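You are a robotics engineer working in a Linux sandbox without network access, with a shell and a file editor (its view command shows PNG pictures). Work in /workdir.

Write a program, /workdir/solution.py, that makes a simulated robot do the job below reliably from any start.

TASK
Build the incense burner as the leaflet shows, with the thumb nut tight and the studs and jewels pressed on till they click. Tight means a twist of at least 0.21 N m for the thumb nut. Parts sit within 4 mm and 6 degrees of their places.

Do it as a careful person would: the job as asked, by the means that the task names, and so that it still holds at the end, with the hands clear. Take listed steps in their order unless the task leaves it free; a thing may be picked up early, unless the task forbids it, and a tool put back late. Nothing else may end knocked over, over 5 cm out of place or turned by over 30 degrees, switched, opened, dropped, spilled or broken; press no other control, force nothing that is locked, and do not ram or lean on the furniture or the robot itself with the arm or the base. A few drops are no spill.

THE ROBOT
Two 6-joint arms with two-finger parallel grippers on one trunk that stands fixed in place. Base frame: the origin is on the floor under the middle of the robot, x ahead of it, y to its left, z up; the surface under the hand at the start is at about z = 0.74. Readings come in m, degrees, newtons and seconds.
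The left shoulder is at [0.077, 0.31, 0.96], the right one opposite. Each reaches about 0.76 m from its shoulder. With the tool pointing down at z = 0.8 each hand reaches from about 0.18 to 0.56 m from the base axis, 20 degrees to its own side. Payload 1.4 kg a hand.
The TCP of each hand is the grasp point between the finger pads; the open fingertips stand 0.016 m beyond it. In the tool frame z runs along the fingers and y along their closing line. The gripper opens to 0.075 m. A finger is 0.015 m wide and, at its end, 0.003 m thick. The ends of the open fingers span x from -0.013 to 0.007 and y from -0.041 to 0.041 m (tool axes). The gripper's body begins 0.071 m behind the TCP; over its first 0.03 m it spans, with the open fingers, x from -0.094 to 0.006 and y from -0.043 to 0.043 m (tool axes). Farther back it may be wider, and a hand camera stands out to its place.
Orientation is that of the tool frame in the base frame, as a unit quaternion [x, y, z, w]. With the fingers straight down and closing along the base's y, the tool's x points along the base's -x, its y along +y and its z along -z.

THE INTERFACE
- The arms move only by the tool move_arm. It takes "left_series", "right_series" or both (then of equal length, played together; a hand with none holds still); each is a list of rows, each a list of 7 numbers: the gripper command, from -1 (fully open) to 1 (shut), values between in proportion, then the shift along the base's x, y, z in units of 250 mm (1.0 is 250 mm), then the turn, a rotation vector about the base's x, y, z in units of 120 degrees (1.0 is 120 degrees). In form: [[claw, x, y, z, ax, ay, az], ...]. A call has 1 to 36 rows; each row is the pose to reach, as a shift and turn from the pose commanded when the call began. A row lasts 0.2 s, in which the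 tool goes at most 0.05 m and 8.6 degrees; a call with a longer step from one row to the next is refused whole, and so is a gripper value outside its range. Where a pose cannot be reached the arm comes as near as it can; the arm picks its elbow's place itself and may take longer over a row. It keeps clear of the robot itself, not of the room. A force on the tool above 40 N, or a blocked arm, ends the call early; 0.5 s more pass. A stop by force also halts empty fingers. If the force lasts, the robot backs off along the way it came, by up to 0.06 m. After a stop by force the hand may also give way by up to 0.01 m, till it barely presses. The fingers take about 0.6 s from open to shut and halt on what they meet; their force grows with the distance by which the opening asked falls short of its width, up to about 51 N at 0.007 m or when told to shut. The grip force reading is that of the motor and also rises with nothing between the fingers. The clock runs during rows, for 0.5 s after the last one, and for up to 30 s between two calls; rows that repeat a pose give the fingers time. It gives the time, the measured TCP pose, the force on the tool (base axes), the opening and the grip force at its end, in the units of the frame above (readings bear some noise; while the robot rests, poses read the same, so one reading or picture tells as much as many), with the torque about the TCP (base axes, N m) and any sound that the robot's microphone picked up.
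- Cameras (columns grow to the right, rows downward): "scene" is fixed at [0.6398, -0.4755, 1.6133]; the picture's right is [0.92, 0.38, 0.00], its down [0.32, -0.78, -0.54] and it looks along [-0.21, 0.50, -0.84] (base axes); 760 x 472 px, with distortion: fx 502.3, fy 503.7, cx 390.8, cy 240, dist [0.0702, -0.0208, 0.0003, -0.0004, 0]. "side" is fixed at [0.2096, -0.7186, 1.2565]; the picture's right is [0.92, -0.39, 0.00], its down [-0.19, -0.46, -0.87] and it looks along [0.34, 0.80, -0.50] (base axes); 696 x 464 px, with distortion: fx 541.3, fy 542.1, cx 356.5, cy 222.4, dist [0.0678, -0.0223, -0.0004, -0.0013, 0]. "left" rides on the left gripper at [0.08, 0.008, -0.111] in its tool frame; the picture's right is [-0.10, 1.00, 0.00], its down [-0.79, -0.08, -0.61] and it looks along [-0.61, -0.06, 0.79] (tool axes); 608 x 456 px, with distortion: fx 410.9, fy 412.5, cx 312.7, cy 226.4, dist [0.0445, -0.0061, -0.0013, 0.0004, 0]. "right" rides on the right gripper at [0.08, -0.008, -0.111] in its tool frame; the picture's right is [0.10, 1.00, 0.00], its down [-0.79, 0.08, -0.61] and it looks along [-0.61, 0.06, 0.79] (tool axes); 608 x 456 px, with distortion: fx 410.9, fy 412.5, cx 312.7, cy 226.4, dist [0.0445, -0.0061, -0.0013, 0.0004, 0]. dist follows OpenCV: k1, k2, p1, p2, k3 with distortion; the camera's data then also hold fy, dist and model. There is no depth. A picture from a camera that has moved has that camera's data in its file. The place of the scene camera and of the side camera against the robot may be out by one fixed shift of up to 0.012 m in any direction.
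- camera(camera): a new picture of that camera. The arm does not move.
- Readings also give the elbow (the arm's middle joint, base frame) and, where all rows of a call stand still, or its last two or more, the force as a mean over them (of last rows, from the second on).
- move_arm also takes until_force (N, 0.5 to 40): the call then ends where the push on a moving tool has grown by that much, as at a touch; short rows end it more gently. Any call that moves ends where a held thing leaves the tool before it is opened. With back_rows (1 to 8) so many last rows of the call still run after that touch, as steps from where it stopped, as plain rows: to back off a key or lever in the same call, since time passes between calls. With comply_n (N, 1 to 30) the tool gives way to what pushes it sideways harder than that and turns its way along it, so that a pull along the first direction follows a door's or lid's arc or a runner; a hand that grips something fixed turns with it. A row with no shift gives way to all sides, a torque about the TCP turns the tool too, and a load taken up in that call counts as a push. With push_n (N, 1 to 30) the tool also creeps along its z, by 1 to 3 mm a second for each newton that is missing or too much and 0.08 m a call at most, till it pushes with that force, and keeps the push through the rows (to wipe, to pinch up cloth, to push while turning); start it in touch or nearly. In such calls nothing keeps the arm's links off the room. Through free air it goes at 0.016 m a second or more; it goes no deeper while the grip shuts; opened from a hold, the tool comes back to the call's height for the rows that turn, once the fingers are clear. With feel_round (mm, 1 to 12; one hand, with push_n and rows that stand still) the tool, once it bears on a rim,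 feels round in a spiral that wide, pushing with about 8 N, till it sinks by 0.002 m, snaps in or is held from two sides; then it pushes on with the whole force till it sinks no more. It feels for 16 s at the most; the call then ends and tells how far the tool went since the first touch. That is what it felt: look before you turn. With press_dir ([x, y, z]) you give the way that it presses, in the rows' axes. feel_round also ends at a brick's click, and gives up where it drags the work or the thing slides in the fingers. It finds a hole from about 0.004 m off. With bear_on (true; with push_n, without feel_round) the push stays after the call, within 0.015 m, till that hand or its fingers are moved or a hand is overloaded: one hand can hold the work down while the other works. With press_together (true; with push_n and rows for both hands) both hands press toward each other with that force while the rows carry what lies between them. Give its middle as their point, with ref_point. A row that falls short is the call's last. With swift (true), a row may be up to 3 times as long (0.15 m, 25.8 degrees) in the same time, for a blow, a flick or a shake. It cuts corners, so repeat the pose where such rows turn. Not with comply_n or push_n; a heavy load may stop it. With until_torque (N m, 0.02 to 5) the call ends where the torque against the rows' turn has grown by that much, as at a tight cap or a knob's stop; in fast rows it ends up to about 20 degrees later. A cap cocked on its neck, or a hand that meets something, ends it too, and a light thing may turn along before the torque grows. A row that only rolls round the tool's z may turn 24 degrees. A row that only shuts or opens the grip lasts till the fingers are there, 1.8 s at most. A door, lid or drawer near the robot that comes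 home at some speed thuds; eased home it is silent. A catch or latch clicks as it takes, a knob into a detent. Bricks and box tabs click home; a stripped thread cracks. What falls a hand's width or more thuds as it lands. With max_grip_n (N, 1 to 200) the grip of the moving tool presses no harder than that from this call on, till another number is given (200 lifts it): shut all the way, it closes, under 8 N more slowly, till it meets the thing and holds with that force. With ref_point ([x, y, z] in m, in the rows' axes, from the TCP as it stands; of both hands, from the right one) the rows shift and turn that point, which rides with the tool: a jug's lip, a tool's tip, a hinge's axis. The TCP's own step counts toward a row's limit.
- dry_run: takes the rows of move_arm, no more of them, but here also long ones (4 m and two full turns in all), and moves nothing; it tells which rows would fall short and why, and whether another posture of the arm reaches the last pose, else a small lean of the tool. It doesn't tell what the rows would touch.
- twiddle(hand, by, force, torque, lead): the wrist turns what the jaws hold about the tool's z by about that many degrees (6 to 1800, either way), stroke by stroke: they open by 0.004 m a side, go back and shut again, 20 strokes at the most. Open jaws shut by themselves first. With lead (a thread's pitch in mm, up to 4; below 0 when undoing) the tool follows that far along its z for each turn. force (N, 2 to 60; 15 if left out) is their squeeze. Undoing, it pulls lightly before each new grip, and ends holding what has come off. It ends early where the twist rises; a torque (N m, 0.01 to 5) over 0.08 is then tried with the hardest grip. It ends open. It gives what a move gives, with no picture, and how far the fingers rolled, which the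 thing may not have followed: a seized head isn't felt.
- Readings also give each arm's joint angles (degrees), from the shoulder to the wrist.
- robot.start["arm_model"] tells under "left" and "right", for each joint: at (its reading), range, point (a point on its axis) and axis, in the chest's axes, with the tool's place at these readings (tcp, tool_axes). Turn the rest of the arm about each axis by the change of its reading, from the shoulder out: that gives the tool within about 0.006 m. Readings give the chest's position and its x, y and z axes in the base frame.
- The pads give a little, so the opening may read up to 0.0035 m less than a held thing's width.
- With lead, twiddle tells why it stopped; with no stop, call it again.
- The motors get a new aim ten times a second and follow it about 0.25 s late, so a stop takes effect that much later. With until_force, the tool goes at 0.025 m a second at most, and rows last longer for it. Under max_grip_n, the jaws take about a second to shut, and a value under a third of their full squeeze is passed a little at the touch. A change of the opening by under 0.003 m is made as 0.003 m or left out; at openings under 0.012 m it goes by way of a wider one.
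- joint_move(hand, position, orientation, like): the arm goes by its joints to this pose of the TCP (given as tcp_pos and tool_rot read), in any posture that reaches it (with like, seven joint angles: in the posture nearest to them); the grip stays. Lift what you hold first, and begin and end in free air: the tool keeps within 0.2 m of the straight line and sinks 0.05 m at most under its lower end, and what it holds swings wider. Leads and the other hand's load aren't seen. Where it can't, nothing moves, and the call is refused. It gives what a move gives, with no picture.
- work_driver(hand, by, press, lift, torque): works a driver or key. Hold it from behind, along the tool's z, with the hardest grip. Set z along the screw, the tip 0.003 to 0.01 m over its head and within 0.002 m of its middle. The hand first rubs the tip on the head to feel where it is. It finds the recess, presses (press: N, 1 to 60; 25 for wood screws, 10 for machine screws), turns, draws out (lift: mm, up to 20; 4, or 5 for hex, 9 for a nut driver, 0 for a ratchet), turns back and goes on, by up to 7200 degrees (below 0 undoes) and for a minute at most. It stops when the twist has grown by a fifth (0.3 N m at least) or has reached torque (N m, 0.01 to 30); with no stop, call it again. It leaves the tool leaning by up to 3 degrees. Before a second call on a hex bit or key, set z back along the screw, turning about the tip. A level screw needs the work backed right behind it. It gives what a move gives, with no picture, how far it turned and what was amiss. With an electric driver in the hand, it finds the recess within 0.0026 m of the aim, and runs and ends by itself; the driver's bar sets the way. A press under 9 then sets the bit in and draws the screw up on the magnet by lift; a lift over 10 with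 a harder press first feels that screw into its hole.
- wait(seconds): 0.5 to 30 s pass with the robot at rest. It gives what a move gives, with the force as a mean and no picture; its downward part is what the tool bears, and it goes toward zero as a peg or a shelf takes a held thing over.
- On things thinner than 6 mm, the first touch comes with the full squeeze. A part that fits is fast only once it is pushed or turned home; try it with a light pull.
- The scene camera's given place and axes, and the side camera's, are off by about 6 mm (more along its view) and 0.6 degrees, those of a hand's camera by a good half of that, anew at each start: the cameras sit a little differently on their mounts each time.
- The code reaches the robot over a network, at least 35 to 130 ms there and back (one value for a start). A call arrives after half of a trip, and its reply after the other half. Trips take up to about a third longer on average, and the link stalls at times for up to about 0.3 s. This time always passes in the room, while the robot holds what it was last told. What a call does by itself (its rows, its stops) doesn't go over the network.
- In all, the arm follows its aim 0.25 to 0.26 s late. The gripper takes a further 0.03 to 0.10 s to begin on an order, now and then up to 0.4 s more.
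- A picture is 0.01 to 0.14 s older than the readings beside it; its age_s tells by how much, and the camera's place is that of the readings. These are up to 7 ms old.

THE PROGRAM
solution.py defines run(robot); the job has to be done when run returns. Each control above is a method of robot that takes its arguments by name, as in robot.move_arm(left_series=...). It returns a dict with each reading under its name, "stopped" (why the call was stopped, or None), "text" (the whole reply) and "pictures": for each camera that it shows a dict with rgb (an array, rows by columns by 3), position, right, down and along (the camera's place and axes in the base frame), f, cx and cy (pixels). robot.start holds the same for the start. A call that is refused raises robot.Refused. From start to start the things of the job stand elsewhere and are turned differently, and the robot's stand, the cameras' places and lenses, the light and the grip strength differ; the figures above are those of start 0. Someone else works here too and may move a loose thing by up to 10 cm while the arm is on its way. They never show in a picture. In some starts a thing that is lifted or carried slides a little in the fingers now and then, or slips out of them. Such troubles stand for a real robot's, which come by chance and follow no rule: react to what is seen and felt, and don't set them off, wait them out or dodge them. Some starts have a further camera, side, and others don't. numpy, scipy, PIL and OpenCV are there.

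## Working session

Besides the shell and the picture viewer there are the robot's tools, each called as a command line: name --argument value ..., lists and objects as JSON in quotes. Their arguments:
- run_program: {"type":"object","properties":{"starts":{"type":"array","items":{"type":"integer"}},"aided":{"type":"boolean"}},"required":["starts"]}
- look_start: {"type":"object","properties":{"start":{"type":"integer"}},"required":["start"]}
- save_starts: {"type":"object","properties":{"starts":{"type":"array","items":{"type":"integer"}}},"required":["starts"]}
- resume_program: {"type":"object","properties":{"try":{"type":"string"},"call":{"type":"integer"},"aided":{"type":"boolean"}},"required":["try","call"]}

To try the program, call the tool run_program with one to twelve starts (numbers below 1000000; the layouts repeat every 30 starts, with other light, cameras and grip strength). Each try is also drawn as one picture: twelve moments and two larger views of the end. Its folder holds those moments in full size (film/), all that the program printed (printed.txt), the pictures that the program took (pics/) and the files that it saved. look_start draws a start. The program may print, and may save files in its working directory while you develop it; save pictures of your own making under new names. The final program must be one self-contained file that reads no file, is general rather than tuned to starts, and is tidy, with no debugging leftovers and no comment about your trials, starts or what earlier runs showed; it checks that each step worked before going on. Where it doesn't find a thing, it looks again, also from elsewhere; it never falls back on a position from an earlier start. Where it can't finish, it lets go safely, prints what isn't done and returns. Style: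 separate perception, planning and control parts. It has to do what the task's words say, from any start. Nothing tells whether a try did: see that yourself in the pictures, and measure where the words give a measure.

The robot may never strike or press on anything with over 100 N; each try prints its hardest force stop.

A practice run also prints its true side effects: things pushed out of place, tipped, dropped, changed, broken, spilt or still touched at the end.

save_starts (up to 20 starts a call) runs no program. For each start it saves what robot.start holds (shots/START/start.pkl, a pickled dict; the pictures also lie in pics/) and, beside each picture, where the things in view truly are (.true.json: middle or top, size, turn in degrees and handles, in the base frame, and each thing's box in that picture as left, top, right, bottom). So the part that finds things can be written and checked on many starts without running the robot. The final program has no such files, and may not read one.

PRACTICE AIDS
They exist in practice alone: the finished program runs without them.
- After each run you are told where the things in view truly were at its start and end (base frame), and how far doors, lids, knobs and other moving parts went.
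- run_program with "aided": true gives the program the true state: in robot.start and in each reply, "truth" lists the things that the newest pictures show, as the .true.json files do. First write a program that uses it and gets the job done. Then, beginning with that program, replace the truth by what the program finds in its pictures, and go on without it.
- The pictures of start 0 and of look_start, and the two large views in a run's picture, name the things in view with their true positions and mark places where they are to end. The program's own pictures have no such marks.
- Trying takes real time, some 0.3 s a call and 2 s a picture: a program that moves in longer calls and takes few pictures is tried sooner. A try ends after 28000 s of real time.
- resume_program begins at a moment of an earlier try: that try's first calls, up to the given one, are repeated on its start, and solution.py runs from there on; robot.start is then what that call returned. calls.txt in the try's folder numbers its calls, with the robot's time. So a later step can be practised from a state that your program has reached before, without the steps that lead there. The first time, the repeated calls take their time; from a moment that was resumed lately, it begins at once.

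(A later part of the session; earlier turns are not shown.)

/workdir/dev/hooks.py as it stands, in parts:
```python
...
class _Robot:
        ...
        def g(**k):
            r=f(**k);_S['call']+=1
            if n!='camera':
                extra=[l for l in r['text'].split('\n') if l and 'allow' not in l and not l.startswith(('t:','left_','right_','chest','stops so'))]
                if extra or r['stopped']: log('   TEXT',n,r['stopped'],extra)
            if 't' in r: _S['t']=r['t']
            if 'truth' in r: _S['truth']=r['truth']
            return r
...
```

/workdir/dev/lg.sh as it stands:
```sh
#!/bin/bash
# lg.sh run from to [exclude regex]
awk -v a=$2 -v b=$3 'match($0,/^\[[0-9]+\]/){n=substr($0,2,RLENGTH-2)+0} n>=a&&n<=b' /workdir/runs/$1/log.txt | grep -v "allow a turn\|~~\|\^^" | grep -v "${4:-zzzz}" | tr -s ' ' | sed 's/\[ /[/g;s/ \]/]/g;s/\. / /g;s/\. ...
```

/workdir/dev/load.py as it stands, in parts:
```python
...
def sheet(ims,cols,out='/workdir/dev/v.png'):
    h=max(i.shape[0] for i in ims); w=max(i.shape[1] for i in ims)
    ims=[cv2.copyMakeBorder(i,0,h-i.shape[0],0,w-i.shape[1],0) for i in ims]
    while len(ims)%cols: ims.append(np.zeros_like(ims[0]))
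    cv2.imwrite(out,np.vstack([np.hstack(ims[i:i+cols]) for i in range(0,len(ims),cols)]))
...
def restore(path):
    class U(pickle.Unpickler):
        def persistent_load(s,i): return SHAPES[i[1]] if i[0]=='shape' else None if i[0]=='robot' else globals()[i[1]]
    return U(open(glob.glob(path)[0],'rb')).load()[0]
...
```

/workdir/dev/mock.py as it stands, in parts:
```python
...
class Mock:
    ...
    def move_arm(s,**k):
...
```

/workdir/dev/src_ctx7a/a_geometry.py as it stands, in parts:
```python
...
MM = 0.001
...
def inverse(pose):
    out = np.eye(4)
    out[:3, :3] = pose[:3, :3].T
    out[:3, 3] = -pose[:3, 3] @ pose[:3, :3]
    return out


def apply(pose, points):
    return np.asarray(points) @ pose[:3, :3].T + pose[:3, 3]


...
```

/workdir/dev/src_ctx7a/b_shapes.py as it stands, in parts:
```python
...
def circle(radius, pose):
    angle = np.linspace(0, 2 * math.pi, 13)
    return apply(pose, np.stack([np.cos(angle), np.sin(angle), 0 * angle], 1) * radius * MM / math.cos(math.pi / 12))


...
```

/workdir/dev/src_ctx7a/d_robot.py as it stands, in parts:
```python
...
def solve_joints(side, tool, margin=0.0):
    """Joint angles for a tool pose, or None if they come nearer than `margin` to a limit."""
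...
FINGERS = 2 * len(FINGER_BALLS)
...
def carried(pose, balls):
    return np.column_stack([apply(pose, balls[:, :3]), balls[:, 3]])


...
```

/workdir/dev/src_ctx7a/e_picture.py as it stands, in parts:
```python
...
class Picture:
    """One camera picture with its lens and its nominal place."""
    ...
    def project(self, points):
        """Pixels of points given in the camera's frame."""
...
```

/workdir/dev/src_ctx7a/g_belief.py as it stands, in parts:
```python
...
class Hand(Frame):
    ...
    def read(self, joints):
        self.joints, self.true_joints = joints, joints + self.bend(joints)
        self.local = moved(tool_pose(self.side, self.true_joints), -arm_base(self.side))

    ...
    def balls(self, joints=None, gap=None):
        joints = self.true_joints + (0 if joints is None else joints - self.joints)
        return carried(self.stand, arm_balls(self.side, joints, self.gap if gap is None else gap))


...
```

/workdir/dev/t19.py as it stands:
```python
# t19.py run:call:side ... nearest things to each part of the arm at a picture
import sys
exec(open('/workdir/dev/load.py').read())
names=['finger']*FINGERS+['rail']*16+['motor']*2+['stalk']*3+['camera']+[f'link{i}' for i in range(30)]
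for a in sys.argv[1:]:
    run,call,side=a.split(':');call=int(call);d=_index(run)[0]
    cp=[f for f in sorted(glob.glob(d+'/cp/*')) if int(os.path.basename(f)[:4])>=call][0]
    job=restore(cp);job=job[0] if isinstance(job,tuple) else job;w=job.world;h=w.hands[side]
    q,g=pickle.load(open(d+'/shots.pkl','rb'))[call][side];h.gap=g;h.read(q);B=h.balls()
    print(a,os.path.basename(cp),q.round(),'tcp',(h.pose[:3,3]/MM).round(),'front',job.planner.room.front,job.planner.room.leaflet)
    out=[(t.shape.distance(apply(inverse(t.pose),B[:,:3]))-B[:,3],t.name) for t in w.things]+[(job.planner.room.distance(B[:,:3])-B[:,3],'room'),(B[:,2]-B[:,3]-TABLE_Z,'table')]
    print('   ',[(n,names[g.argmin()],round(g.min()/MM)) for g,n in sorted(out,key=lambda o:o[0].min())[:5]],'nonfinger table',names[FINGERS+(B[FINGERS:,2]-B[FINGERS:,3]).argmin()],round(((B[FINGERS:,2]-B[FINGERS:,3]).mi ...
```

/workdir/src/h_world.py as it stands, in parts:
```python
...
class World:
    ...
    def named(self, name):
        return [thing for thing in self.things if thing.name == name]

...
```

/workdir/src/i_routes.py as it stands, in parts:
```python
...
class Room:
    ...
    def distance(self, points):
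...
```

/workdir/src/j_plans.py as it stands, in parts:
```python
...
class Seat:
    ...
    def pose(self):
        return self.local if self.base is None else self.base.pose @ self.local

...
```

```bash
cd /workdir && N=22 W=150 dev/lg.sh 030_start159 205 232 "fit \(right\|left\)\|lean\|hover\|sink\|look" ; echo; N=22 W=150 dev/lg.sh 030_start158 535 553 "fit \(right\|left\)\|lean\|hover\|sink\|look"; python - <<'E'
import pickle,numpy as np
np.set_printoptions(precision=0,suppress=True,linewidth=200)
for r,a,b in (('159',218,234),('158',540,558)):
    s=pickle.load(open(f'/workdir/runs/030_start{r}/shots.pkl','rb'))
    for c in sorted(s):
        if a<c<b: print(r,c,s[c]['left'][0],s[c]['right'][0])
E
sed -n 222,232p runs/030_start159/calls.txt | tr '\n' ';'; sed -n 546,553p runs/030_start158/calls.txt| tr '\n' ';'
```

```text
[206] ## pass cost 4.1 [329 140 971]
[212] ## SETBACK the stud is not where it was
[212] ## pass cost 4.1 [496 185 885]
[217] ## SETBACK the stud is not where it was
[217] ## pass cost 4.1 [490 -52 868]
[221] ## SETBACK the stud is not where it was
[226] nudge r [-15.6 7.2 28] -> [0.7 -0.1 -1.5 0.1 0.2 -0] F [-1.6, -0.5, 0.4]
[227] nudge r [0.7 -0.1 5.5] -> [1.5 -0.6 1 -0.4 -0.2 0.1] F [0.1, 0.1, -0.2]
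[229] TEXT move_arm None ['heard: thud, thud']
[229] gap r 14.4 -> 14.5 0.0
[230] TEXT move_arm None ['heard: thud']
[231] ## SETBACK the stud is not where it was
[231] ## move stud left cost 8.6 tilt 45 [490 -40 749] to [313 -14 760]

[536] gap l 45.6 -> 45.5 0.1
[538] ## DONE band [-0.2 -0.9 -0 0.1 0 -0] cpu 164
[538] ## move bead left cost 1.3 tilt -20 [223 287 756] to [373 96 794]
[542] nudge l [1.1 2.9 24.9] -> [-0.6 0.6 -0 0.1 -0.3 0] F [0.0, 0.2, 0.7]
[544] nudge l [-0.3 0.7 9.8] -> [-1.9 -0.2 0.1 -0.1 0.6 0.2] F [0.6, 1.0, 0.6]
[545] nudge l [-1.9 -0.2 0.1] -> [-0.1 0.5 -0.7 0 0.3 0.2] F [-0.2, -0.1, -0.5]
[546] gap l 0.0 -> 45.8 58.1
[549] ## fit bead left cost 0.7 tilt -20 [-50 32 107 42 19 84]
[551] TEXT move_arm None ['heard: thud, thud']
[553] nudge l [-2 0.3 33.6] -> [0.4 0.2 -0.4 -0.3 -0.2 -0.2] F [0.1, 0.3, 0.1]
159 219 [ 16.  54.  86.  48. -66. -60.] [ 22.  44. 132. -66.   9.  98.]
159 221 [-16.  55.  71.  33. -50. -80.] [ 22.  44. 132. -66.   9.  98.]
159 225 [ -0. -15. 116.  78.  -0.  -0.] [ -8.  22. 132.  15. -40. 100.]
159 231 [ -0. -15. 116.  78.  -0.  -0.] [ -8.  22. 132.  13. -41.  99.]
158 541 [ 14.  19. 136.  43. -10. -31.] [  0. -14. 116.  79.  -0.   0.]
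158 543 [ 14.  24. 138.  36. -10. -31.] [  0. -14. 116.  79.  -0.   0.]
158 547 [ 14.  27. 138.  34. -11. -31.] [  0. -14. 116.  79.  -0.   0.]
158 549 [ 14.  19. 137.  43. -11. -31.] [  0. -14. 116.  79.  -0.   0.]
158 552 [-49.  21.  92.  68.  19.  84.] [  0. -14. 116.  79.  -0.   0.]
158 554 [-49.  23.  98.  60.  19.  85.] [  0. -14. 116.  79.  -0.   0.]
222 366.9 s move_arm;223 371.3 s move_arm;224 372.7 s move_arm;225 372.8 s camera;226 374.3 s move_arm;227 375.3 s move_arm;228 376.6 s move_arm;229 377.8 s move_arm;230 379.4 s move_arm;231 379.5 s camera;232 385.3 s move_arm;546 855.0 s move_arm;547 855.1 s camera;548 856.8 s move_arm;549 856.8 s camera;550 861.3 s move_arm;551 865.5 s move_arm;552 865.6 s camera;553 867.2 s move_arm;
```

```bash
cd /workdir && grep "##" runs/030_start159/log.txt | cut -c1-120 | sed -n 1,22p; H=260 python dev/v.py 4 030s159:212,217,221,225,231 030s158:538,552,554
```

```text
[37] ## survey [('foot', 8), ('liner', 8), ('jewel', 8), ('body', 6)] []
[37] ## move stud left cost 0.2 tilt 0 [399.  67. 749.] to [379. 180. 750.]
[54] ## move foot left cost 0.4 tilt 25 [534.  76. 822.] to [370.  40. 740.]
[77] ## move stud left cost 4.8 tilt 0 [486. -40. 749.] to [428. -15. 760.]
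[79] ## SETBACK the stud is not where it was
[79] ## move stud left cost 5.0 tilt -5 [379. 180. 749.] to [312. -16. 760.]
[88] ## pass cost 4.1 [ 315. -173.  880.]
[103] ## fit stud right cost 0.4 tilt 36 [ 33.  41. 104.   8.  17. -21.]
[133] ## DONE stud [-0.1  0.   0.9 -0.2 -0.2  0. ] clicked cpu 57
[133] ## move stud right cost 6.2 tilt 30 [ 461. -106.  749.] to [312. 101. 760.]
[147] ## pass cost 4.5 [511. -98. 961.]
[164] ## fit stud left cost 0.4 tilt 33 [-28.  28. 122.  -4.  -7.  17.]
[191] ## DONE stud [-0.1  0.2  1.2  0.1  0.2  0. ] clicked cpu 63
[191] ## move stud right cost 8.0 tilt 40 [ 597. -196.  749.] to [311. 102. 760.]
[206] ## pass cost 4.1 [329. 140. 971.]
[212] ## SETBACK the stud is not where it was
[212] ## pass cost 4.1 [496. 185. 885.]
[217] ## SETBACK the stud is not where it was
[217] ## pass cost 4.1 [490. -52. 868.]
[221] ## SETBACK the stud is not where it was
[231] ## SETBACK the stud is not where it was
[231] ## move stud left cost 8.6 tilt 45 [490. -40. 749.] to [313. -14. 760.]
```

View /workdir/dev/v.png

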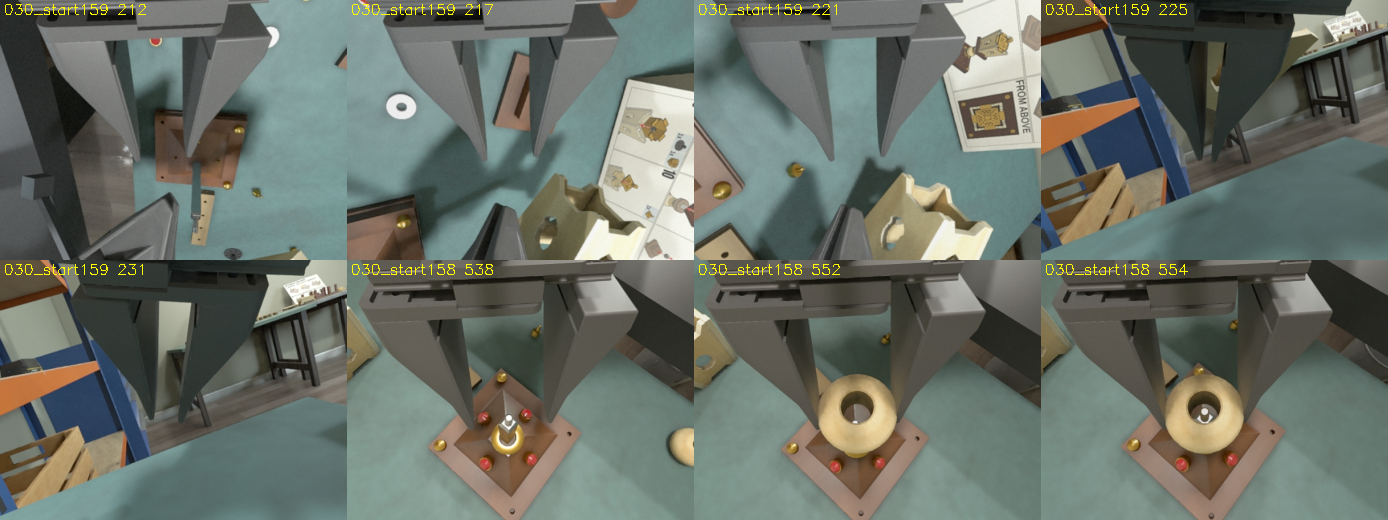

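```bash
cd /workdir && grep "##" runs/030_start158/log.txt | cut -c1-100 | sed -n 2,22p | tr -s ' '; N=14 W=130 dev/lg.sh 030_start159 192 212 "fit .* foot\|lean" | awk '!(/fit / && seen[$1$3$4]++)'; H=260 python dev/v.py 4 030s159:195,197,204,206,209 030s158:213,215,218
```

```text
[37] ## move washer left cost 0.0 tilt 0 [353. 193. 743.] to [380. 460. 740.]
[54] ## move capital left cost 0.1 tilt 0 [451. 245. 753.] to [500. 260. 740.]
[71] ## move foot left cost 0.2 tilt 15 [482. 84. 822.] to [380. 100. 740.]
[74] ## SETBACK the foot is not where it was
[74] ## move foot left cost 0.3 tilt 20 [439. 122. 822.] to [380. 100. 740.]
[91] ## move stud right cost 4.2 tilt -15 [ 318. -256. 749.] to [319. 43. 760.]
[101] ## pass cost 3.2 [261. 181. 908.]
[117] ## fit stud left cost 0.3 tilt 27 [-20. 29. 120. 4. 0. -7.]
[145] ## DONE stud [-0.2 0.4 0.4 -0.1 -0. 0. ] clicked cpu 52
[145] ## move stud left cost 5.9 tilt 30 [ 251. -146. 749.] to [434. 42. 760.]
[155] ## pass cost 4.2 [ 351. -178. 898.]
[171] ## fit stud right cost 0.1 tilt 29 [42. 47. 87. 18. 1. 2.]
[198] ## DONE stud [ 0.3 -0.1 0.3 0.1 0. 0. ] clicked cpu 60
[198] ## move stud left cost 18.7 tilt 0 [ 354. -163. 746.] to [ 399. -380. 750.]
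[223] ## SETBACK the stud is not where it was
[223] ## move stud right cost 26.7 tilt 70 [215. 23. 749.] to [239. -20. 750.]
[229] ## SETBACK the right arm falls short of its aim
[230] ## move stud right cost 28.3 tilt 70 [215. 23. 749.] to [239. -20. 750.]
[235] ## SETBACK the right arm falls short of its aim
[236] ## move stud right cost 30.0 tilt 70 [215. 23. 749.] to [239. -20. 750.]
[241] ## SETBACK the right arm falls short of its aim
[194] fit right stud n170 sup 0.82 surprise 1.5 [-1.3 3.9 -2.3 0.7 0.3 -0.1]
[195] nudge r [-9 3.6 25.7] -> [1.2 2.5 4.1 -0.2 -0.8 -0] F [-3.1, -0.8, 0.9]
[196] fit right stud n189 sup 0.77 surprise 2.5 [0.3 -2 -0.4 0.1 0.4 -0.2]
[197] nudge r [0.8 4.5 4.4] -> [1 -0.5 0.3 0 -0.1 0.1] F [-1.7, -0.8, 1.0]
[198] nudge r [-3 2.5 9] -> [1.7 -1 2.6 0.1 -0.6 -0.3] F [-0.7, -0.6, 1.7]
[199] nudge r [1.7 -1 2.6] -> [2.3 -0.6 1 0.1 -0.3 -0.2] F [-1.2, 0.2, 1.8]
[200] nudge r [2.3 -0.6 1] -> [1.9 -0.5 0.5 0.2 -0.3 -0.1] F [1.3, 0.1, 1.0]
[201] nudge r [1.9 -0.5 0.5] -> [1.8 -0.2 0.5 0.2 -0.3 -0.1] F [-0.2, -0.2, 0.6]
[202] nudge r [1.8 -0.2 0.5] -> [1.4 -0.8 -0.2 -0.1 -0.4 -0.3] F [1.3, -0.6, 2.0]
[203] gap r 0.0 -> 6.4 55.6
[204] fit right stud n166 sup 0.37 surprise 3.2 [0.7 3.6 1 1 0.3 0]
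[206] fit right stud n193 sup 0.07 surprise 3.9 [-0.2 -1.4 0.7 -0.1 -0.1 0.1]
no 195
no 197
no 213
no 215
no 218
```

View /workdir/dev/v.png

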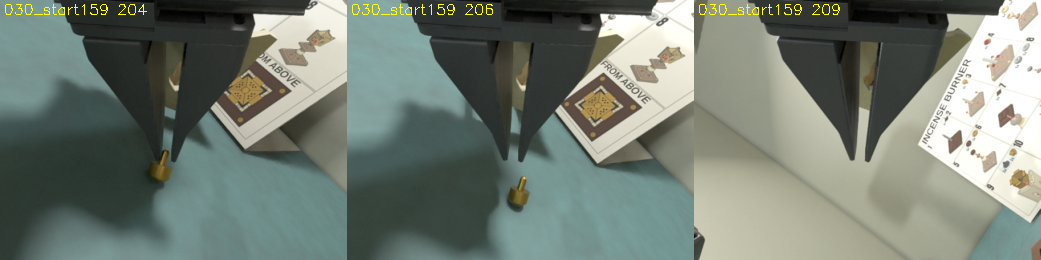

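```bash
cd /workdir && N=32 W=150 dev/lg.sh 030_start158 199 230 "fit .* foot\|lean\|None" | awk '!(/fit / && seen[$1$3$4]++)'; grep TEXT runs/030_start158/log.txt | sed -n 3,5p | cut -c1-220; H=260 python dev/v.py 4 030s158:$(awk '$1>198 && $1<228 && /camera/{printf "%s,",$1}' runs/030_start158/calls.txt | sed 's/,$//')
```

```text
[202] fit left stud n171 sup 0.76 surprise 1.0 [-0.9 -2 -0.8 -0.1 0 0.2]
[203] nudge l [-2.9 3.9 30] -> [-0.9 0.9 -1 0.4 0.3 0] F [-1.5, 3.0, -0.4]
[204] fit left stud n167 sup 0.68 surprise 1.3 [1 -0.2 -0.3 0 -0 0.4]
[205] nudge l [-4.4 1.6 8.9] -> [-1.1 -1.8 2.8 -0.3 -0.1 -0.1] F [-1.0, 2.0, 0.2]
[206] nudge l [-1.1 -1.8 2.8] -> [-0 -1.9 2.6 -0.3 -0 -0.1] F [-1.2, 0.9, 1.2]
[207] nudge l [-0 -1.9 2.6] -> [0.1 -1.8 2.7 -0.3 -0.1 -0.1] F [0.1, -2.5, 2.4]
[208] nudge l [0.1 -1.8 2.7] -> [0.2 -1.7 2.6 -0.2 -0.1 -0.1] F [-0.4, -1.1, 4.0]
[209] nudge l [0.2 -1.7 2.6] -> [0.2 -1.7 2.6 -0.3 -0.1 0.2] F [1.2, -2.9, 3.0]
[210] nudge l [0.2 -1.7 2.6] -> [0.2 -1.5 2.3 -0.4 -0.2 0] F [-1.4, 1.4, 2.9]
[211] gap l 0.0 -> 12.3 57.9
[212] fit left stud n129 sup 0.70 surprise 2.4 [0.4 0.9 -1.5 1.9 -0.3 1.5]
[214] fit left stud n129 sup 0.86 surprise 1.7 [-0 0.2 0.1 1.2 -0.2 0.8]
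[217] fit left stud n130 sup 0.78 surprise 1.0 [-0 -0.1 -0.2 -0 0.5 -0]
[218] nudge l [1.4 7 33.4] -> [1.4 1 12.3 0.9 0.4 0.9] F [-1.0, 2.8, 4.6]
[219] nudge l [1.4 1 19.3] -> [1.4 0.1 18.5 1 0.6 1] F [-1.1, 3.4, 13.8]
[221] gap l 23.8 -> 23.4 0.0
[223] fit left stud n133 sup 0.16 surprise 1.7 [4.3 5.5 -1.7 0.1 -0.3 0]
[223] ## SETBACK the stud is not where it was
[223] ## move stud right cost 26.7 tilt 70 [215 23 749] to [239 -20 750]
[228] fit right stud n152 sup 0.80 surprise 1.6 [-2 0.9 -2.2 0.3 0.3 0.2]
[229] ## SETBACK the right arm falls short of its aim
[230] ## move stud right cost 28.3 tilt 70 [215 23 749] to [239 -20 750]
[229]    TEXT move_arm None ["right hand out of reach, approached as far as the arm can: row 3 (row 3: the arm would meet the robot's body; short by 0.003 m and 0.0 degrees)"]
[235]    TEXT move_arm None ["right hand out of reach, approached as far as the arm can: row 1 (row 1: the arm would meet the robot's body; short by 0.004 m and 0.0 degrees)"]
[241]    TEXT move_arm None ["right hand out of reach, approached as far as the arm can: row 1 (row 1: the arm would meet the robot's body; short by 0.004 m and 0.0 degrees)"]
```

View /workdir/dev/v.png

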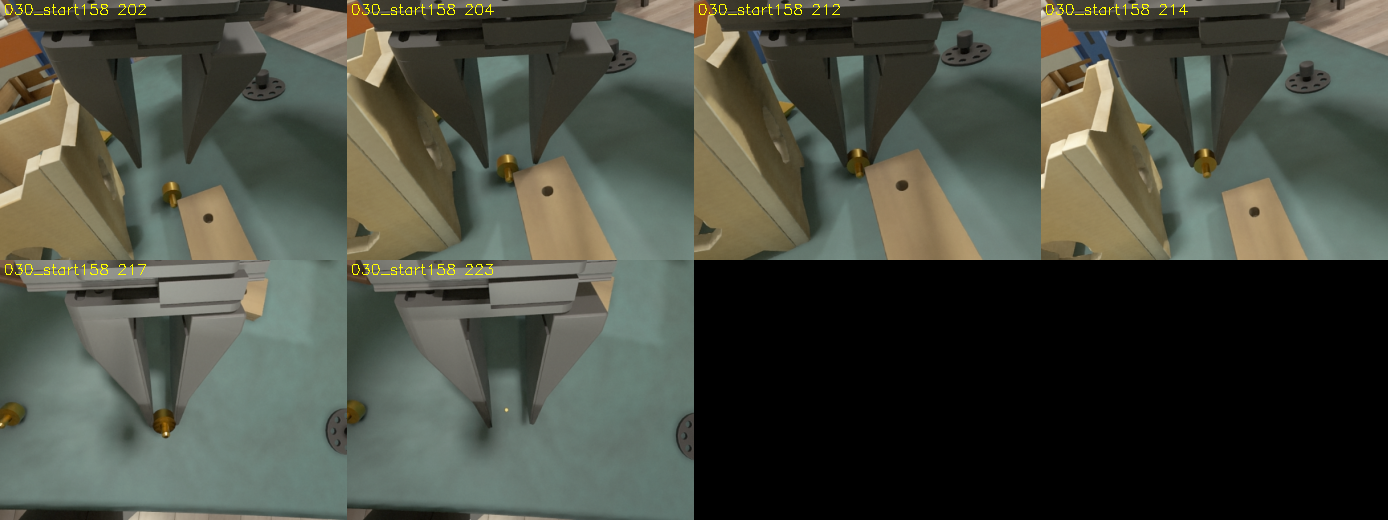

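```bash
cd /workdir && ls runs/030_start158/film | tr '\n' ' '; sed -n '217p;223p;551p' runs/030_start158/calls.txt; python - <<'E'
import cv2,glob,numpy as np
fs=sorted(glob.glob('/workdir/runs/030_start158/film/*'))
ims=[cv2.imread(f) for f in fs]; print(ims[0].shape)
h,w=ims[0].shape[:2]
cv2.imwrite('/workdir/dev/v.png',np.vstack([np.hstack([cv2.resize(ims[i],(640,int(640*h/w))) for i in r]) for r in ((3,4),(5,6))]))
E
python dev/t19.py 030s158:217:left; grep "## move lid\|## move body" runs/030_start158/log.txt | head -3
```

```text
00_0s.png 01_81s.png 02_170s.png 03_274s.png 04_519s.png 05_791s.png 06_1088s.png 07_1489s.png 08_2039s.png 09_2386s.png 10_2789s.png 11_3165s.png 217 348.9 s camera
223 355.8 s camera
551 865.5 s move_arm
(400, 640, 3)
030s158:217:left 0223_stud_t355.7.pkl [-47.  58.  76.  60. -36. -52.] tcp [234. -71. 794.] front 0.64 (np.float64(-0.1799999999999996), np.float64(0.28000000000000047))
    [('body', 'link8', 29), ('table', 'finger', 37), ('strip', 'rail', 42), ('foot', 'rail', 56), ('room', 'finger', 78)] nonfinger table rail 54
[916] ## move body right cost 0.3 tilt 25 [ 425. -162.  789.] to [373.  96. 869.]
```

View /workdir/dev/v.png

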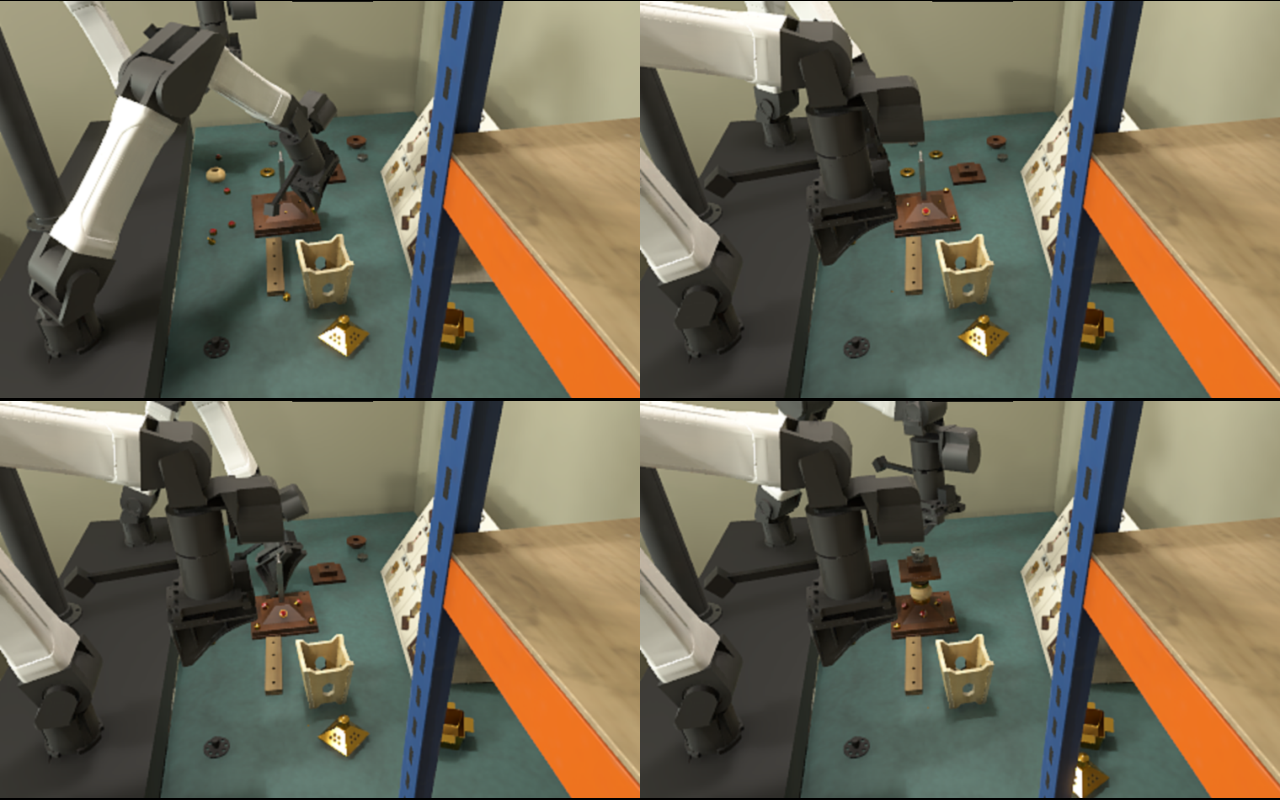

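```bash
cd /workdir && cat dev/build.sh; sed -n 1,12p dev/xlib.py | cut -c1-200; sed -n 92,103p dev/hooks.py | cut -c1-200; python - <<'E'
import pickle,numpy as np
np.set_printoptions(precision=1,suppress=True,linewidth=200)
m=pickle.load(open('/workdir/runs/030_start158/moves.pkl','rb'))
for i,x in enumerate(m):
    p=x[4][:3,3]*1000
    if x[0]=='left' and p[1]<-40 and i<200 and i>125: print(i,x[6],x[5],'aim',x[3][:3,3]*1000,'read',p,x[4][:3,2],x[7])
E
```

```text
#!/bin/sh
cd /workdir && cat src/*.py dev/hooks.py "$@" > solution.py && python -m py_compile solution.py
Skills.foot_astray=False
def resume(robot):
    import glob
    for d in sorted(glob.glob('/workdir/runs/*/cp'),reverse=True):
        for f in glob.glob(d+'/*.pkl'):
            if abs(float(f[:-4].split('_t')[-1] if '_t' in os.path.basename(f) else -9)-robot.start['t'])<3:
                try: o=restore(f,robot)
                except Exception: continue
                A=o[0].skills.arms
                if all(norm(A.read[h][:3,3]-robot.start[h+'_tcp_pos'])<.004 for h in SIDES):
                    log('resumed',f);A._book(robot.start);return o
    raise Exception('no checkpoint at %s'%robot.start['t'])
def checkpoint(obj,tag):
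    os.makedirs('cp',exist_ok=True)
    with open('cp/%04d_%s_t%.1f.pkl'%(_S['call'],tag,_S.get('t',0)),'wb') as f: _P(f).dump((obj,_S['call']))
def restore(path,robot=None):
    class U(pickle.Unpickler):
        def persistent_load(s,i): return SHAPES[i[1]] if i[0]=='shape' else robot if i[0]=='robot' else globals()[i[1]]
    obj,_S['call']=U(open(path,'rb')).load();return obj
def run(robot):
    try: experiment(_Robot(robot))
    except Exception: log("## CRASH",*[l.strip()[:90] for l in traceback.format_exc().splitlines() if not any(x in l for x in ("old","lambda",", in _","~~","^^"))][-5:]);print("crashed")
    log('cpu %.0f'%time.process_time());pickle.dump(_S['moves'],open('moves.pkl','wb'));pickle.dump(_S.get('shots'),open('shots.pkl','wb'));pickle.dump(_S.get('fits'),open('fits.pkl','wb'))
129 follow 30 aim [ 338.6 -160.2  795.6] read [ 341.3 -159.1  800.7] [ 0.2 -0.3 -0.9] [-1.5, 1.6, -0.7]
130 glide 4 aim [ 341.1 -164.3  765.6] read [ 343.  -162.4  769.7] [ 0.2 -0.3 -0.9] [-1.5, 3.0, -0.4]
131 glide 2 aim [ 345.4 -166.   756.7] read [ 346.2 -165.9  763.7] [ 0.2 -0.3 -0.9] [-1.0, 2.0, 0.2]
132 glide 2 aim [ 346.2 -164.6  754.5] read [ 347.3 -166.   763.5] [ 0.2 -0.3 -0.9] [-1.2, 0.9, 1.2]
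133 glide 2 aim [ 346.2 -163.1  752.5] read [ 347.4 -165.9  763.5] [ 0.2 -0.3 -0.9] [0.1, -2.5, 2.4]
134 glide 2 aim [ 346.1 -161.7  750.4] read [ 347.5 -165.8  763.4] [ 0.2 -0.3 -0.9] [-0.4, -1.1, 4.0]
135 glide 2 aim [ 345.9 -160.3  748.5] read [ 347.5 -165.8  763.4] [ 0.2 -0.3 -0.9] [1.2, -2.9, 3.0]
136 glide 2 aim [ 345.7 -159.   746.5] read [ 347.5 -165.6  763.1] [ 0.2 -0.3 -0.9] [-1.4, 1.4, 2.9]
137 set_gap 2 aim [ 345.7 -159.   746.5] read [ 348.3 -165.7  761.6] [ 0.2 -0.3 -0.9] [-1.8, 2.7, 4.5]
138 glide 5 aim [ 340.1 -164.   793.6] read [ 342.3 -162.4  791.5] [ 0.2 -0.3 -0.9] [0.6, 0.3, -0.4]
139 follow 31 aim [227.8 -72.2 791.9] read [230.3 -71.  794.8] [-0.6 -0.2 -0.8] [0.3, 1.4, 1.1]
140 glide 4 aim [226.1 -79.4 758.5] read [230.1 -77.1 773.7] [-0.6 -0.2 -0.8] [-1.0, 2.8, 4.6]
141 glide 3 aim [224.5 -80.5 739.2] read [230.1 -78.  772.9] [-0.6 -0.2 -0.8] [-1.1, 3.4, 13.8]
142 glide 3 aim [230.1 -78.  772.9] read [231.1 -76.9 774.9] [-0.6 -0.2 -0.8] [4.4, -2.7, -2.4]
143 set_gap 2 aim [230.1 -78.  772.9] read [232.6 -77.8 775.2] [-0.6 -0.2 -0.8] [0.9, -0.9, 0.7]
144 glide 4 aim [232.2 -74.8 792.2] read [232.8 -74.9 792. ] [-0.6 -0.2 -0.8] [1.8, -3.2, -1.3]
```

```bash
cd /workdir && cat > solution.py <<'E'
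def run(robot):
    import cv2
    def show(tag, cam):
        r = robot.camera(camera=cam)
        cv2.imwrite(f'{tag}_{cam}.png', r['pictures'][cam]['rgb'][..., ::-1])
        print(tag, cam, [(t['name'][-4:], t.get('centre')) for t in r.get('truth', []) if 'stud' in t['name'] or 'body' in t['name']])
    for cam in robot.start.get('pictures', {}) and ('left', 'scene') or ('left', 'scene'):
        show('a', cam)
    try:
        show('a', 'side')
    except Exception as e:
        print(e)
    robot.move_arm(left_series=[[0.37, 0, 0, 0, 0, 0, 0]] * 2)
    show('b', 'left')
    robot.wait(seconds=2)
    show('c', 'left')
E
```

```text
(no output)
```

resume_program --try "030_start158" --call 220 --aided true

```text
start 158: the program ran to its end; ended at 357 s after 7 calls; force stops 0; side effects: none; picture: runs/031_start158/film.png
truly, at the start (base frame, m): burner foot middle [0.481, 0.083, 0.822], turned -5.0 degrees; brass band middle [0.348, 0.294, 0.745], turned 11.0 degrees; turned bead middle [0.219, 0.284, 0.756], turned -17.0 degrees; brass band middle [0.432, 0.377, 0.745], turned 82.0 degrees; flared neck middle [0.608, 0.402, 0.752], turned -74.0 degrees; square capital middle [0.449, 0.244, 0.753], turned -67.0 degrees; thick washer middle [0.352, 0.192, 0.743], turned -64.0 degrees; burner body middle [0.421, -0.163, 0.79], turned 2.0 degrees; brass liner middle [0.6, -0.293, 0.758], turned -112.0 degrees; iron grate middle [0.229, -0.252, 0.75], turned 27.0 degrees; pierced lid middle [0.436, -0.272, 0.766], turned -50.0 degrees; thumb nut middle [0.607, 0.32, 0.747], turned -87.0 degrees; brass corner stud middle [0.213, 0.023, 0.749], turned 106.0 degrees; red jewel middle [0.223, 0.398, 0.746], turned 16.0 degrees;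 brass corner stud middle [0.352, -0.163, 0.747], turned -19.0 degrees; red jewel middle [0.256, 0.08, 0.746], turned -177.0 degrees
truly, at the end (base frame, m): burner foot middle [0.374, 0.1, 0.822], turned -89.0 degrees; brass band middle [0.348, 0.294, 0.745], turned 11.0 degrees; brass band middle [0.432, 0.377, 0.745], turned 82.0 degrees; flared neck middle [0.608, 0.402, 0.752], turned -74.0 degrees; square capital middle [0.499, 0.258, 0.753], turned -90.0 degrees; thick washer middle [0.376, 0.457, 0.743], turned -18.0 degrees; burner body middle [0.421, -0.163, 0.79], turned 2.0 degrees; brass liner middle [0.6, -0.293, 0.758], turned -112.0 degrees; iron grate middle [0.229, -0.252, 0.75], turned 27.0 degrees; pierced lid middle [0.436, -0.272, 0.766], turned -50.0 degrees; thumb nut middle [0.607, 0.32, 0.747], turned -87.0 degrees; brass corner stud middle [0.213, 0.023, 0.749], turned 106.0 degrees; red jewel middle [0.223, 0.398, 0.746], turned 16.0 degrees; brass corner stud middle [0.229, -0.08, 0.731], turned 45.0 degrees; red jewel middle [0.256, 0.08, 0.746], turned -177.0 degrees; red jewel middle [0.216, 0.059, 0.746], turned 9.0 degrees
a left [('body', [0.421, -0.163, 0.79]), ('stud', [0.213, 0.023, 0.749]), ('stud', [0.222, -0.08, 0.763])]
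a scene [('body', [0.421, -0.163, 0.79]), ('stud', [0.213, 0.023, 0.749]), ('stud', [0.222, -0.08, 0.763])]
a side [('body', [0.421, -0.163, 0.79]), ('stud', [0.213, 0.023, 0.749]), ('stud', [0.222, -0.08, 0.763]), ('stud', [0.431, 0.159, 0.761])]
b left [('body', [0.421, -0.163, 0.79]), ('stud', [0.213, 0.023, 0.749]), ('stud', [0.228, -0.079, 0.73]), ('stud', [0.431, 0.159, 0.761])]
c left [('body', [0.421, -0.163, 0.79]), ('stud', [0.213, 0.023, 0.749]), ('stud', [0.229, -0.08, 0.73]), ('stud', [0.431, 0.159, 0.761])]
```

```bash
cd /workdir && python - <<'E'
exec(open('/workdir/dev/load.py').read())
job=restore('/workdir/runs/030_start158/cp/0223*')[0];w=job.world;h=w.hands['left']
m=pickle.load(open('/workdir/runs/030_start158/moves.pkl','rb'))
h.read(solve_joints('left',m[141][4],-20));h.gap=.012;B=h.balls()
names=['finger']*FINGERS+['rail']*16+['motor']*2+['stalk']*3+['camera']+[f'link{i}' for i in range(30)]
out=[(t.shape.distance(apply(inverse(t.pose),B[:,:3]))-B[:,3],t.name) for t in w.things]
print([(n,names[g.argmin()],round(g.min()/MM)) for g,n in sorted(out,key=lambda o:o[0].min())[:5]],(B[-4:]/MM).round())
ims=[]
for cam in ('side','scene'):
    f=glob.glob(f'/workdir/runs/031_start158/pics/*{cam}.json')[-1];j=json.load(open(f));j['rgb']=cv2.imread(f[:-5]+'.png')[...,::-1].copy();p=Picture(cam,j)
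    C=carried(inverse(w.cameras[cam].pose),B[FINGERS+16:]);uv=p.project(C[:,:3]);c=uv[-2].astype(int)
    im=cv2.resize(j['rgb'][...,::-1],None,fx=2,fy=2,interpolation=cv2.INTER_CUBIC);im=(255*(im/255)**.7).astype(np.uint8)
    for u,b in zip(uv,C): cv2.circle(im,(int(2*u[0]),int(2*u[1])),int(2*p.focal[0]*b[3]/b[2]),(0,255,0),1)
    im=cv2.copyMakeBorder(im,300,300,300,300,0);ims.append(im[2*c[1]+50:2*c[1]+550,2*c[0]:2*c[0]+600])
sheet(ims,2)
E
```

```text
[('body', 'link8', 12), ('strip', 'rail', 20), ('foot', 'rail', 54), ('stud', 'finger', 83), ('stud', 'rail', 96)] [[373. -44. 950.  45.]
 [368. -38. 914.  45.]
 [362. -31. 878.  45.]
 [398. -71. 865.  45.]]
```

View /workdir/dev/v.png

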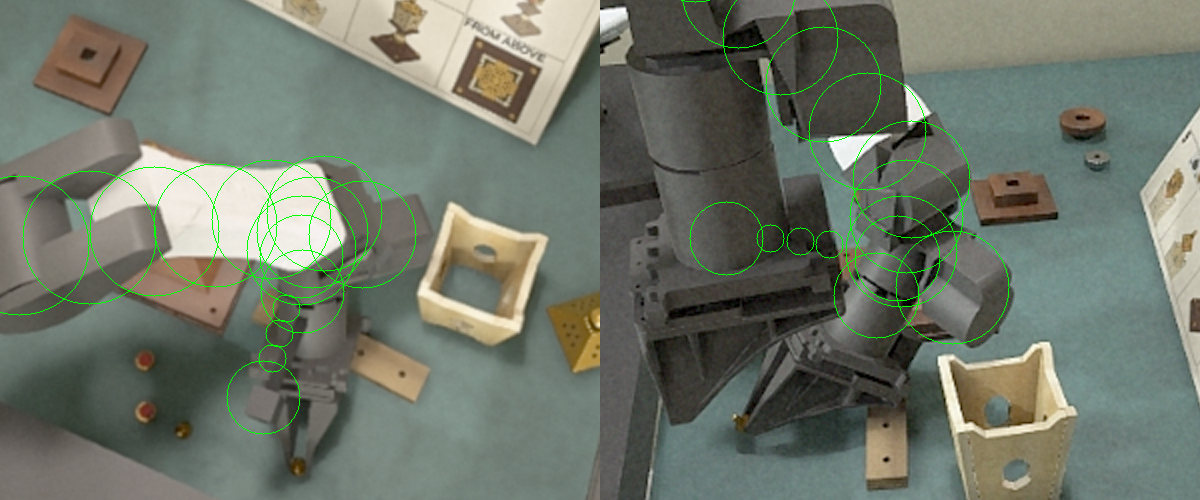

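```bash
cd /workdir && cat > solution.py <<'E'
def run(robot):
    r = robot.wait(seconds=1)
    print({k: r[k] for k in r if k.startswith('left')})
E
```

```text
(no output)
```

resume_program --try "030_start158" --call 219

```text
start 158: the program ran to its end; ended at 353 s after 1 calls; force stops 0; side effects: bu stud1 is still touched; bu block is still touched; picture: runs/032_start158/film.png
truly, at the start (base frame, m): burner foot middle [0.481, 0.083, 0.822], turned -5.0 degrees; brass band middle [0.348, 0.294, 0.745], turned 11.0 degrees; turned bead middle [0.219, 0.284, 0.756], turned -17.0 degrees; brass band middle [0.432, 0.377, 0.745], turned 82.0 degrees; flared neck middle [0.608, 0.402, 0.752], turned -74.0 degrees; square capital middle [0.449, 0.244, 0.753], turned -67.0 degrees; thick washer middle [0.352, 0.192, 0.743], turned -64.0 degrees; burner body middle [0.421, -0.163, 0.79], turned 2.0 degrees; brass liner middle [0.6, -0.293, 0.758], turned -112.0 degrees; iron grate middle [0.229, -0.252, 0.75], turned 27.0 degrees; pierced lid middle [0.436, -0.272, 0.766], turned -50.0 degrees; thumb nut middle [0.607, 0.32, 0.747], turned -87.0 degrees; brass corner stud middle [0.213, 0.023, 0.749], turned 106.0 degrees; red jewel middle [0.223, 0.398, 0.746], turned 16.0 degrees; brass corner stud middle [0.352, -0.163, 0.747], turned -19.0 degrees; red jewel middle [0.256, 0.08, 0.746], turned -177.0 degrees
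truly, at the end (base frame, m): burner foot middle [0.374, 0.1, 0.822], turned -89.0 degrees; brass band middle [0.348, 0.294, 0.745], turned 11.0 degrees; turned bead middle [0.219, 0.284, 0.756], turned -17.0 degrees; brass band middle [0.432, 0.377, 0.745], turned 82.0 degrees; flared neck middle [0.608, 0.402, 0.752], turned -74.0 degrees; square capital middle [0.499, 0.258, 0.753], turned -90.0 degrees; thick washer middle [0.376, 0.457, 0.743], turned -18.0 degrees; burner body middle [0.421, -0.163, 0.79], turned 2.0 degrees; brass liner middle [0.6, -0.293, 0.758], turned -112.0 degrees; iron grate middle [0.229, -0.252, 0.75], turned 27.0 degrees; pierced lid middle [0.436, -0.272, 0.766], turned -50.0 degrees; thumb nut middle [0.607, 0.32, 0.747], turned -87.0 degrees; brass corner stud middle [0.213, 0.023, 0.749], turned 106.0 degrees; red jewel middle [0.223, 0.398, 0.746], turned 16.0 degrees; brass corner stud middle [0.221, -0.08, 0.764], turned 47.0 degrees; red jewel middle [0.256, 0.08, 0.746], turned -177.0 degrees
{'left_tcp_pos': [0.2301, -0.0782, 0.7729], 'left_tool_rot': [-0.092, 0.94, -0.098, -0.314], 'left_force': [-1.7, 3.8, 13.0], 'left_mean force': [-1.62, 3.95, 13.0], 'left_wrist_torque': [0.78, -1.27, 0.2], 'left_finger_gap': 0.0123, 'left_grasp_force': 58.1, 'left_joint angles': [48.0, 62.1, 0.0, 74.1, 58.2, 54.0, 54.5], 'left_elbow': [0.2298, 0.1121, 1.0831]}
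```

```bash
cd /workdir && python - <<'E'
exec(open('/workdir/dev/load.py').read())
job=restore('/workdir/runs/030_start158/cp/0223*')[0];w=job.world;h=w.hands['left']
m=pickle.load(open('/workdir/runs/030_start158/moves.pkl','rb'))
h.read(solve_joints('left',m[141][4],-20));h.gap=.012
print(h.pose,h.offsets,w.named('strip')[0].pose)
print('contact in tool',apply(inverse(h.pose),h.pose[:3,3]*[1,1,0]+[.1,.054,.752])/MM)
for y in (-43,43): print(apply(h.pose,np.array([-94,y,-71])*MM)/MM,apply(h.pose,np.array([-94,y,-101])*MM)/MM)
B=h.balls()[FINGERS:FINGERS+16];print((B[-4:]/MM).round())
f=glob.glob(f'/workdir/runs/031_start158/pics/*scene.json')[-1];j=json.load(open(f));j['rgb']=cv2.imread(f[:-5]+'.png')[...,::-1].copy();p=Picture('scene',j)
h.read(solve_joints('left',m[142][4],-20))
C=carried(inverse(w.cameras['scene'].pose),h.balls()[:FINGERS+18]);uv=p.project(C[:,:3]);c=uv.mean(0).astype(int)
im=cv2.resize(j['rgb'][...,::-1],None,fx=5,fy=5,interpolation=cv2.INTER_CUBIC);im=(255*(im/255)**.5).astype(np.uint8);raw=im.copy()
for u,b in zip(uv,C): cv2.circle(im,(int(5*u[0]+2),int(5*u[1]+2)),int(5*p.focal[0]*b[3]/b[2]),(0,255,0),1)
sheet([i[5*c[1]-260:5*c[1]+200,5*c[0]-250:5*c[0]+330] for i in (raw,im)],2)
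E
```

```text
[[-0.8  -0.22 -0.56  0.23]
 [-0.08  0.96 -0.25 -0.08]
 [ 0.59 -0.16 -0.79  0.77]
 [ 0.    0.    0.    1.  ]] [ 0.15  0.07 -0.16 -0.89 -0.81  1.34] [[ 1.    0.05 -0.    0.34]
 [-0.05  1.    0.   -0.07]
 [ 0.   -0.    1.    0.74]
 [ 0.    0.    0.    1.  ]]
contact in tool [-96.72  33.56 -53.42]
[358.68 -92.87 779.57] [375.42 -85.23 803.25]
[340.02 -10.02 766.01] [356.77  -2.38 789.7 ]
[[353. -80. 800.  17.]
 [349. -59. 796.  17.]
 [344. -38. 793.  17.]
 [339. -17. 789.  17.]]
```

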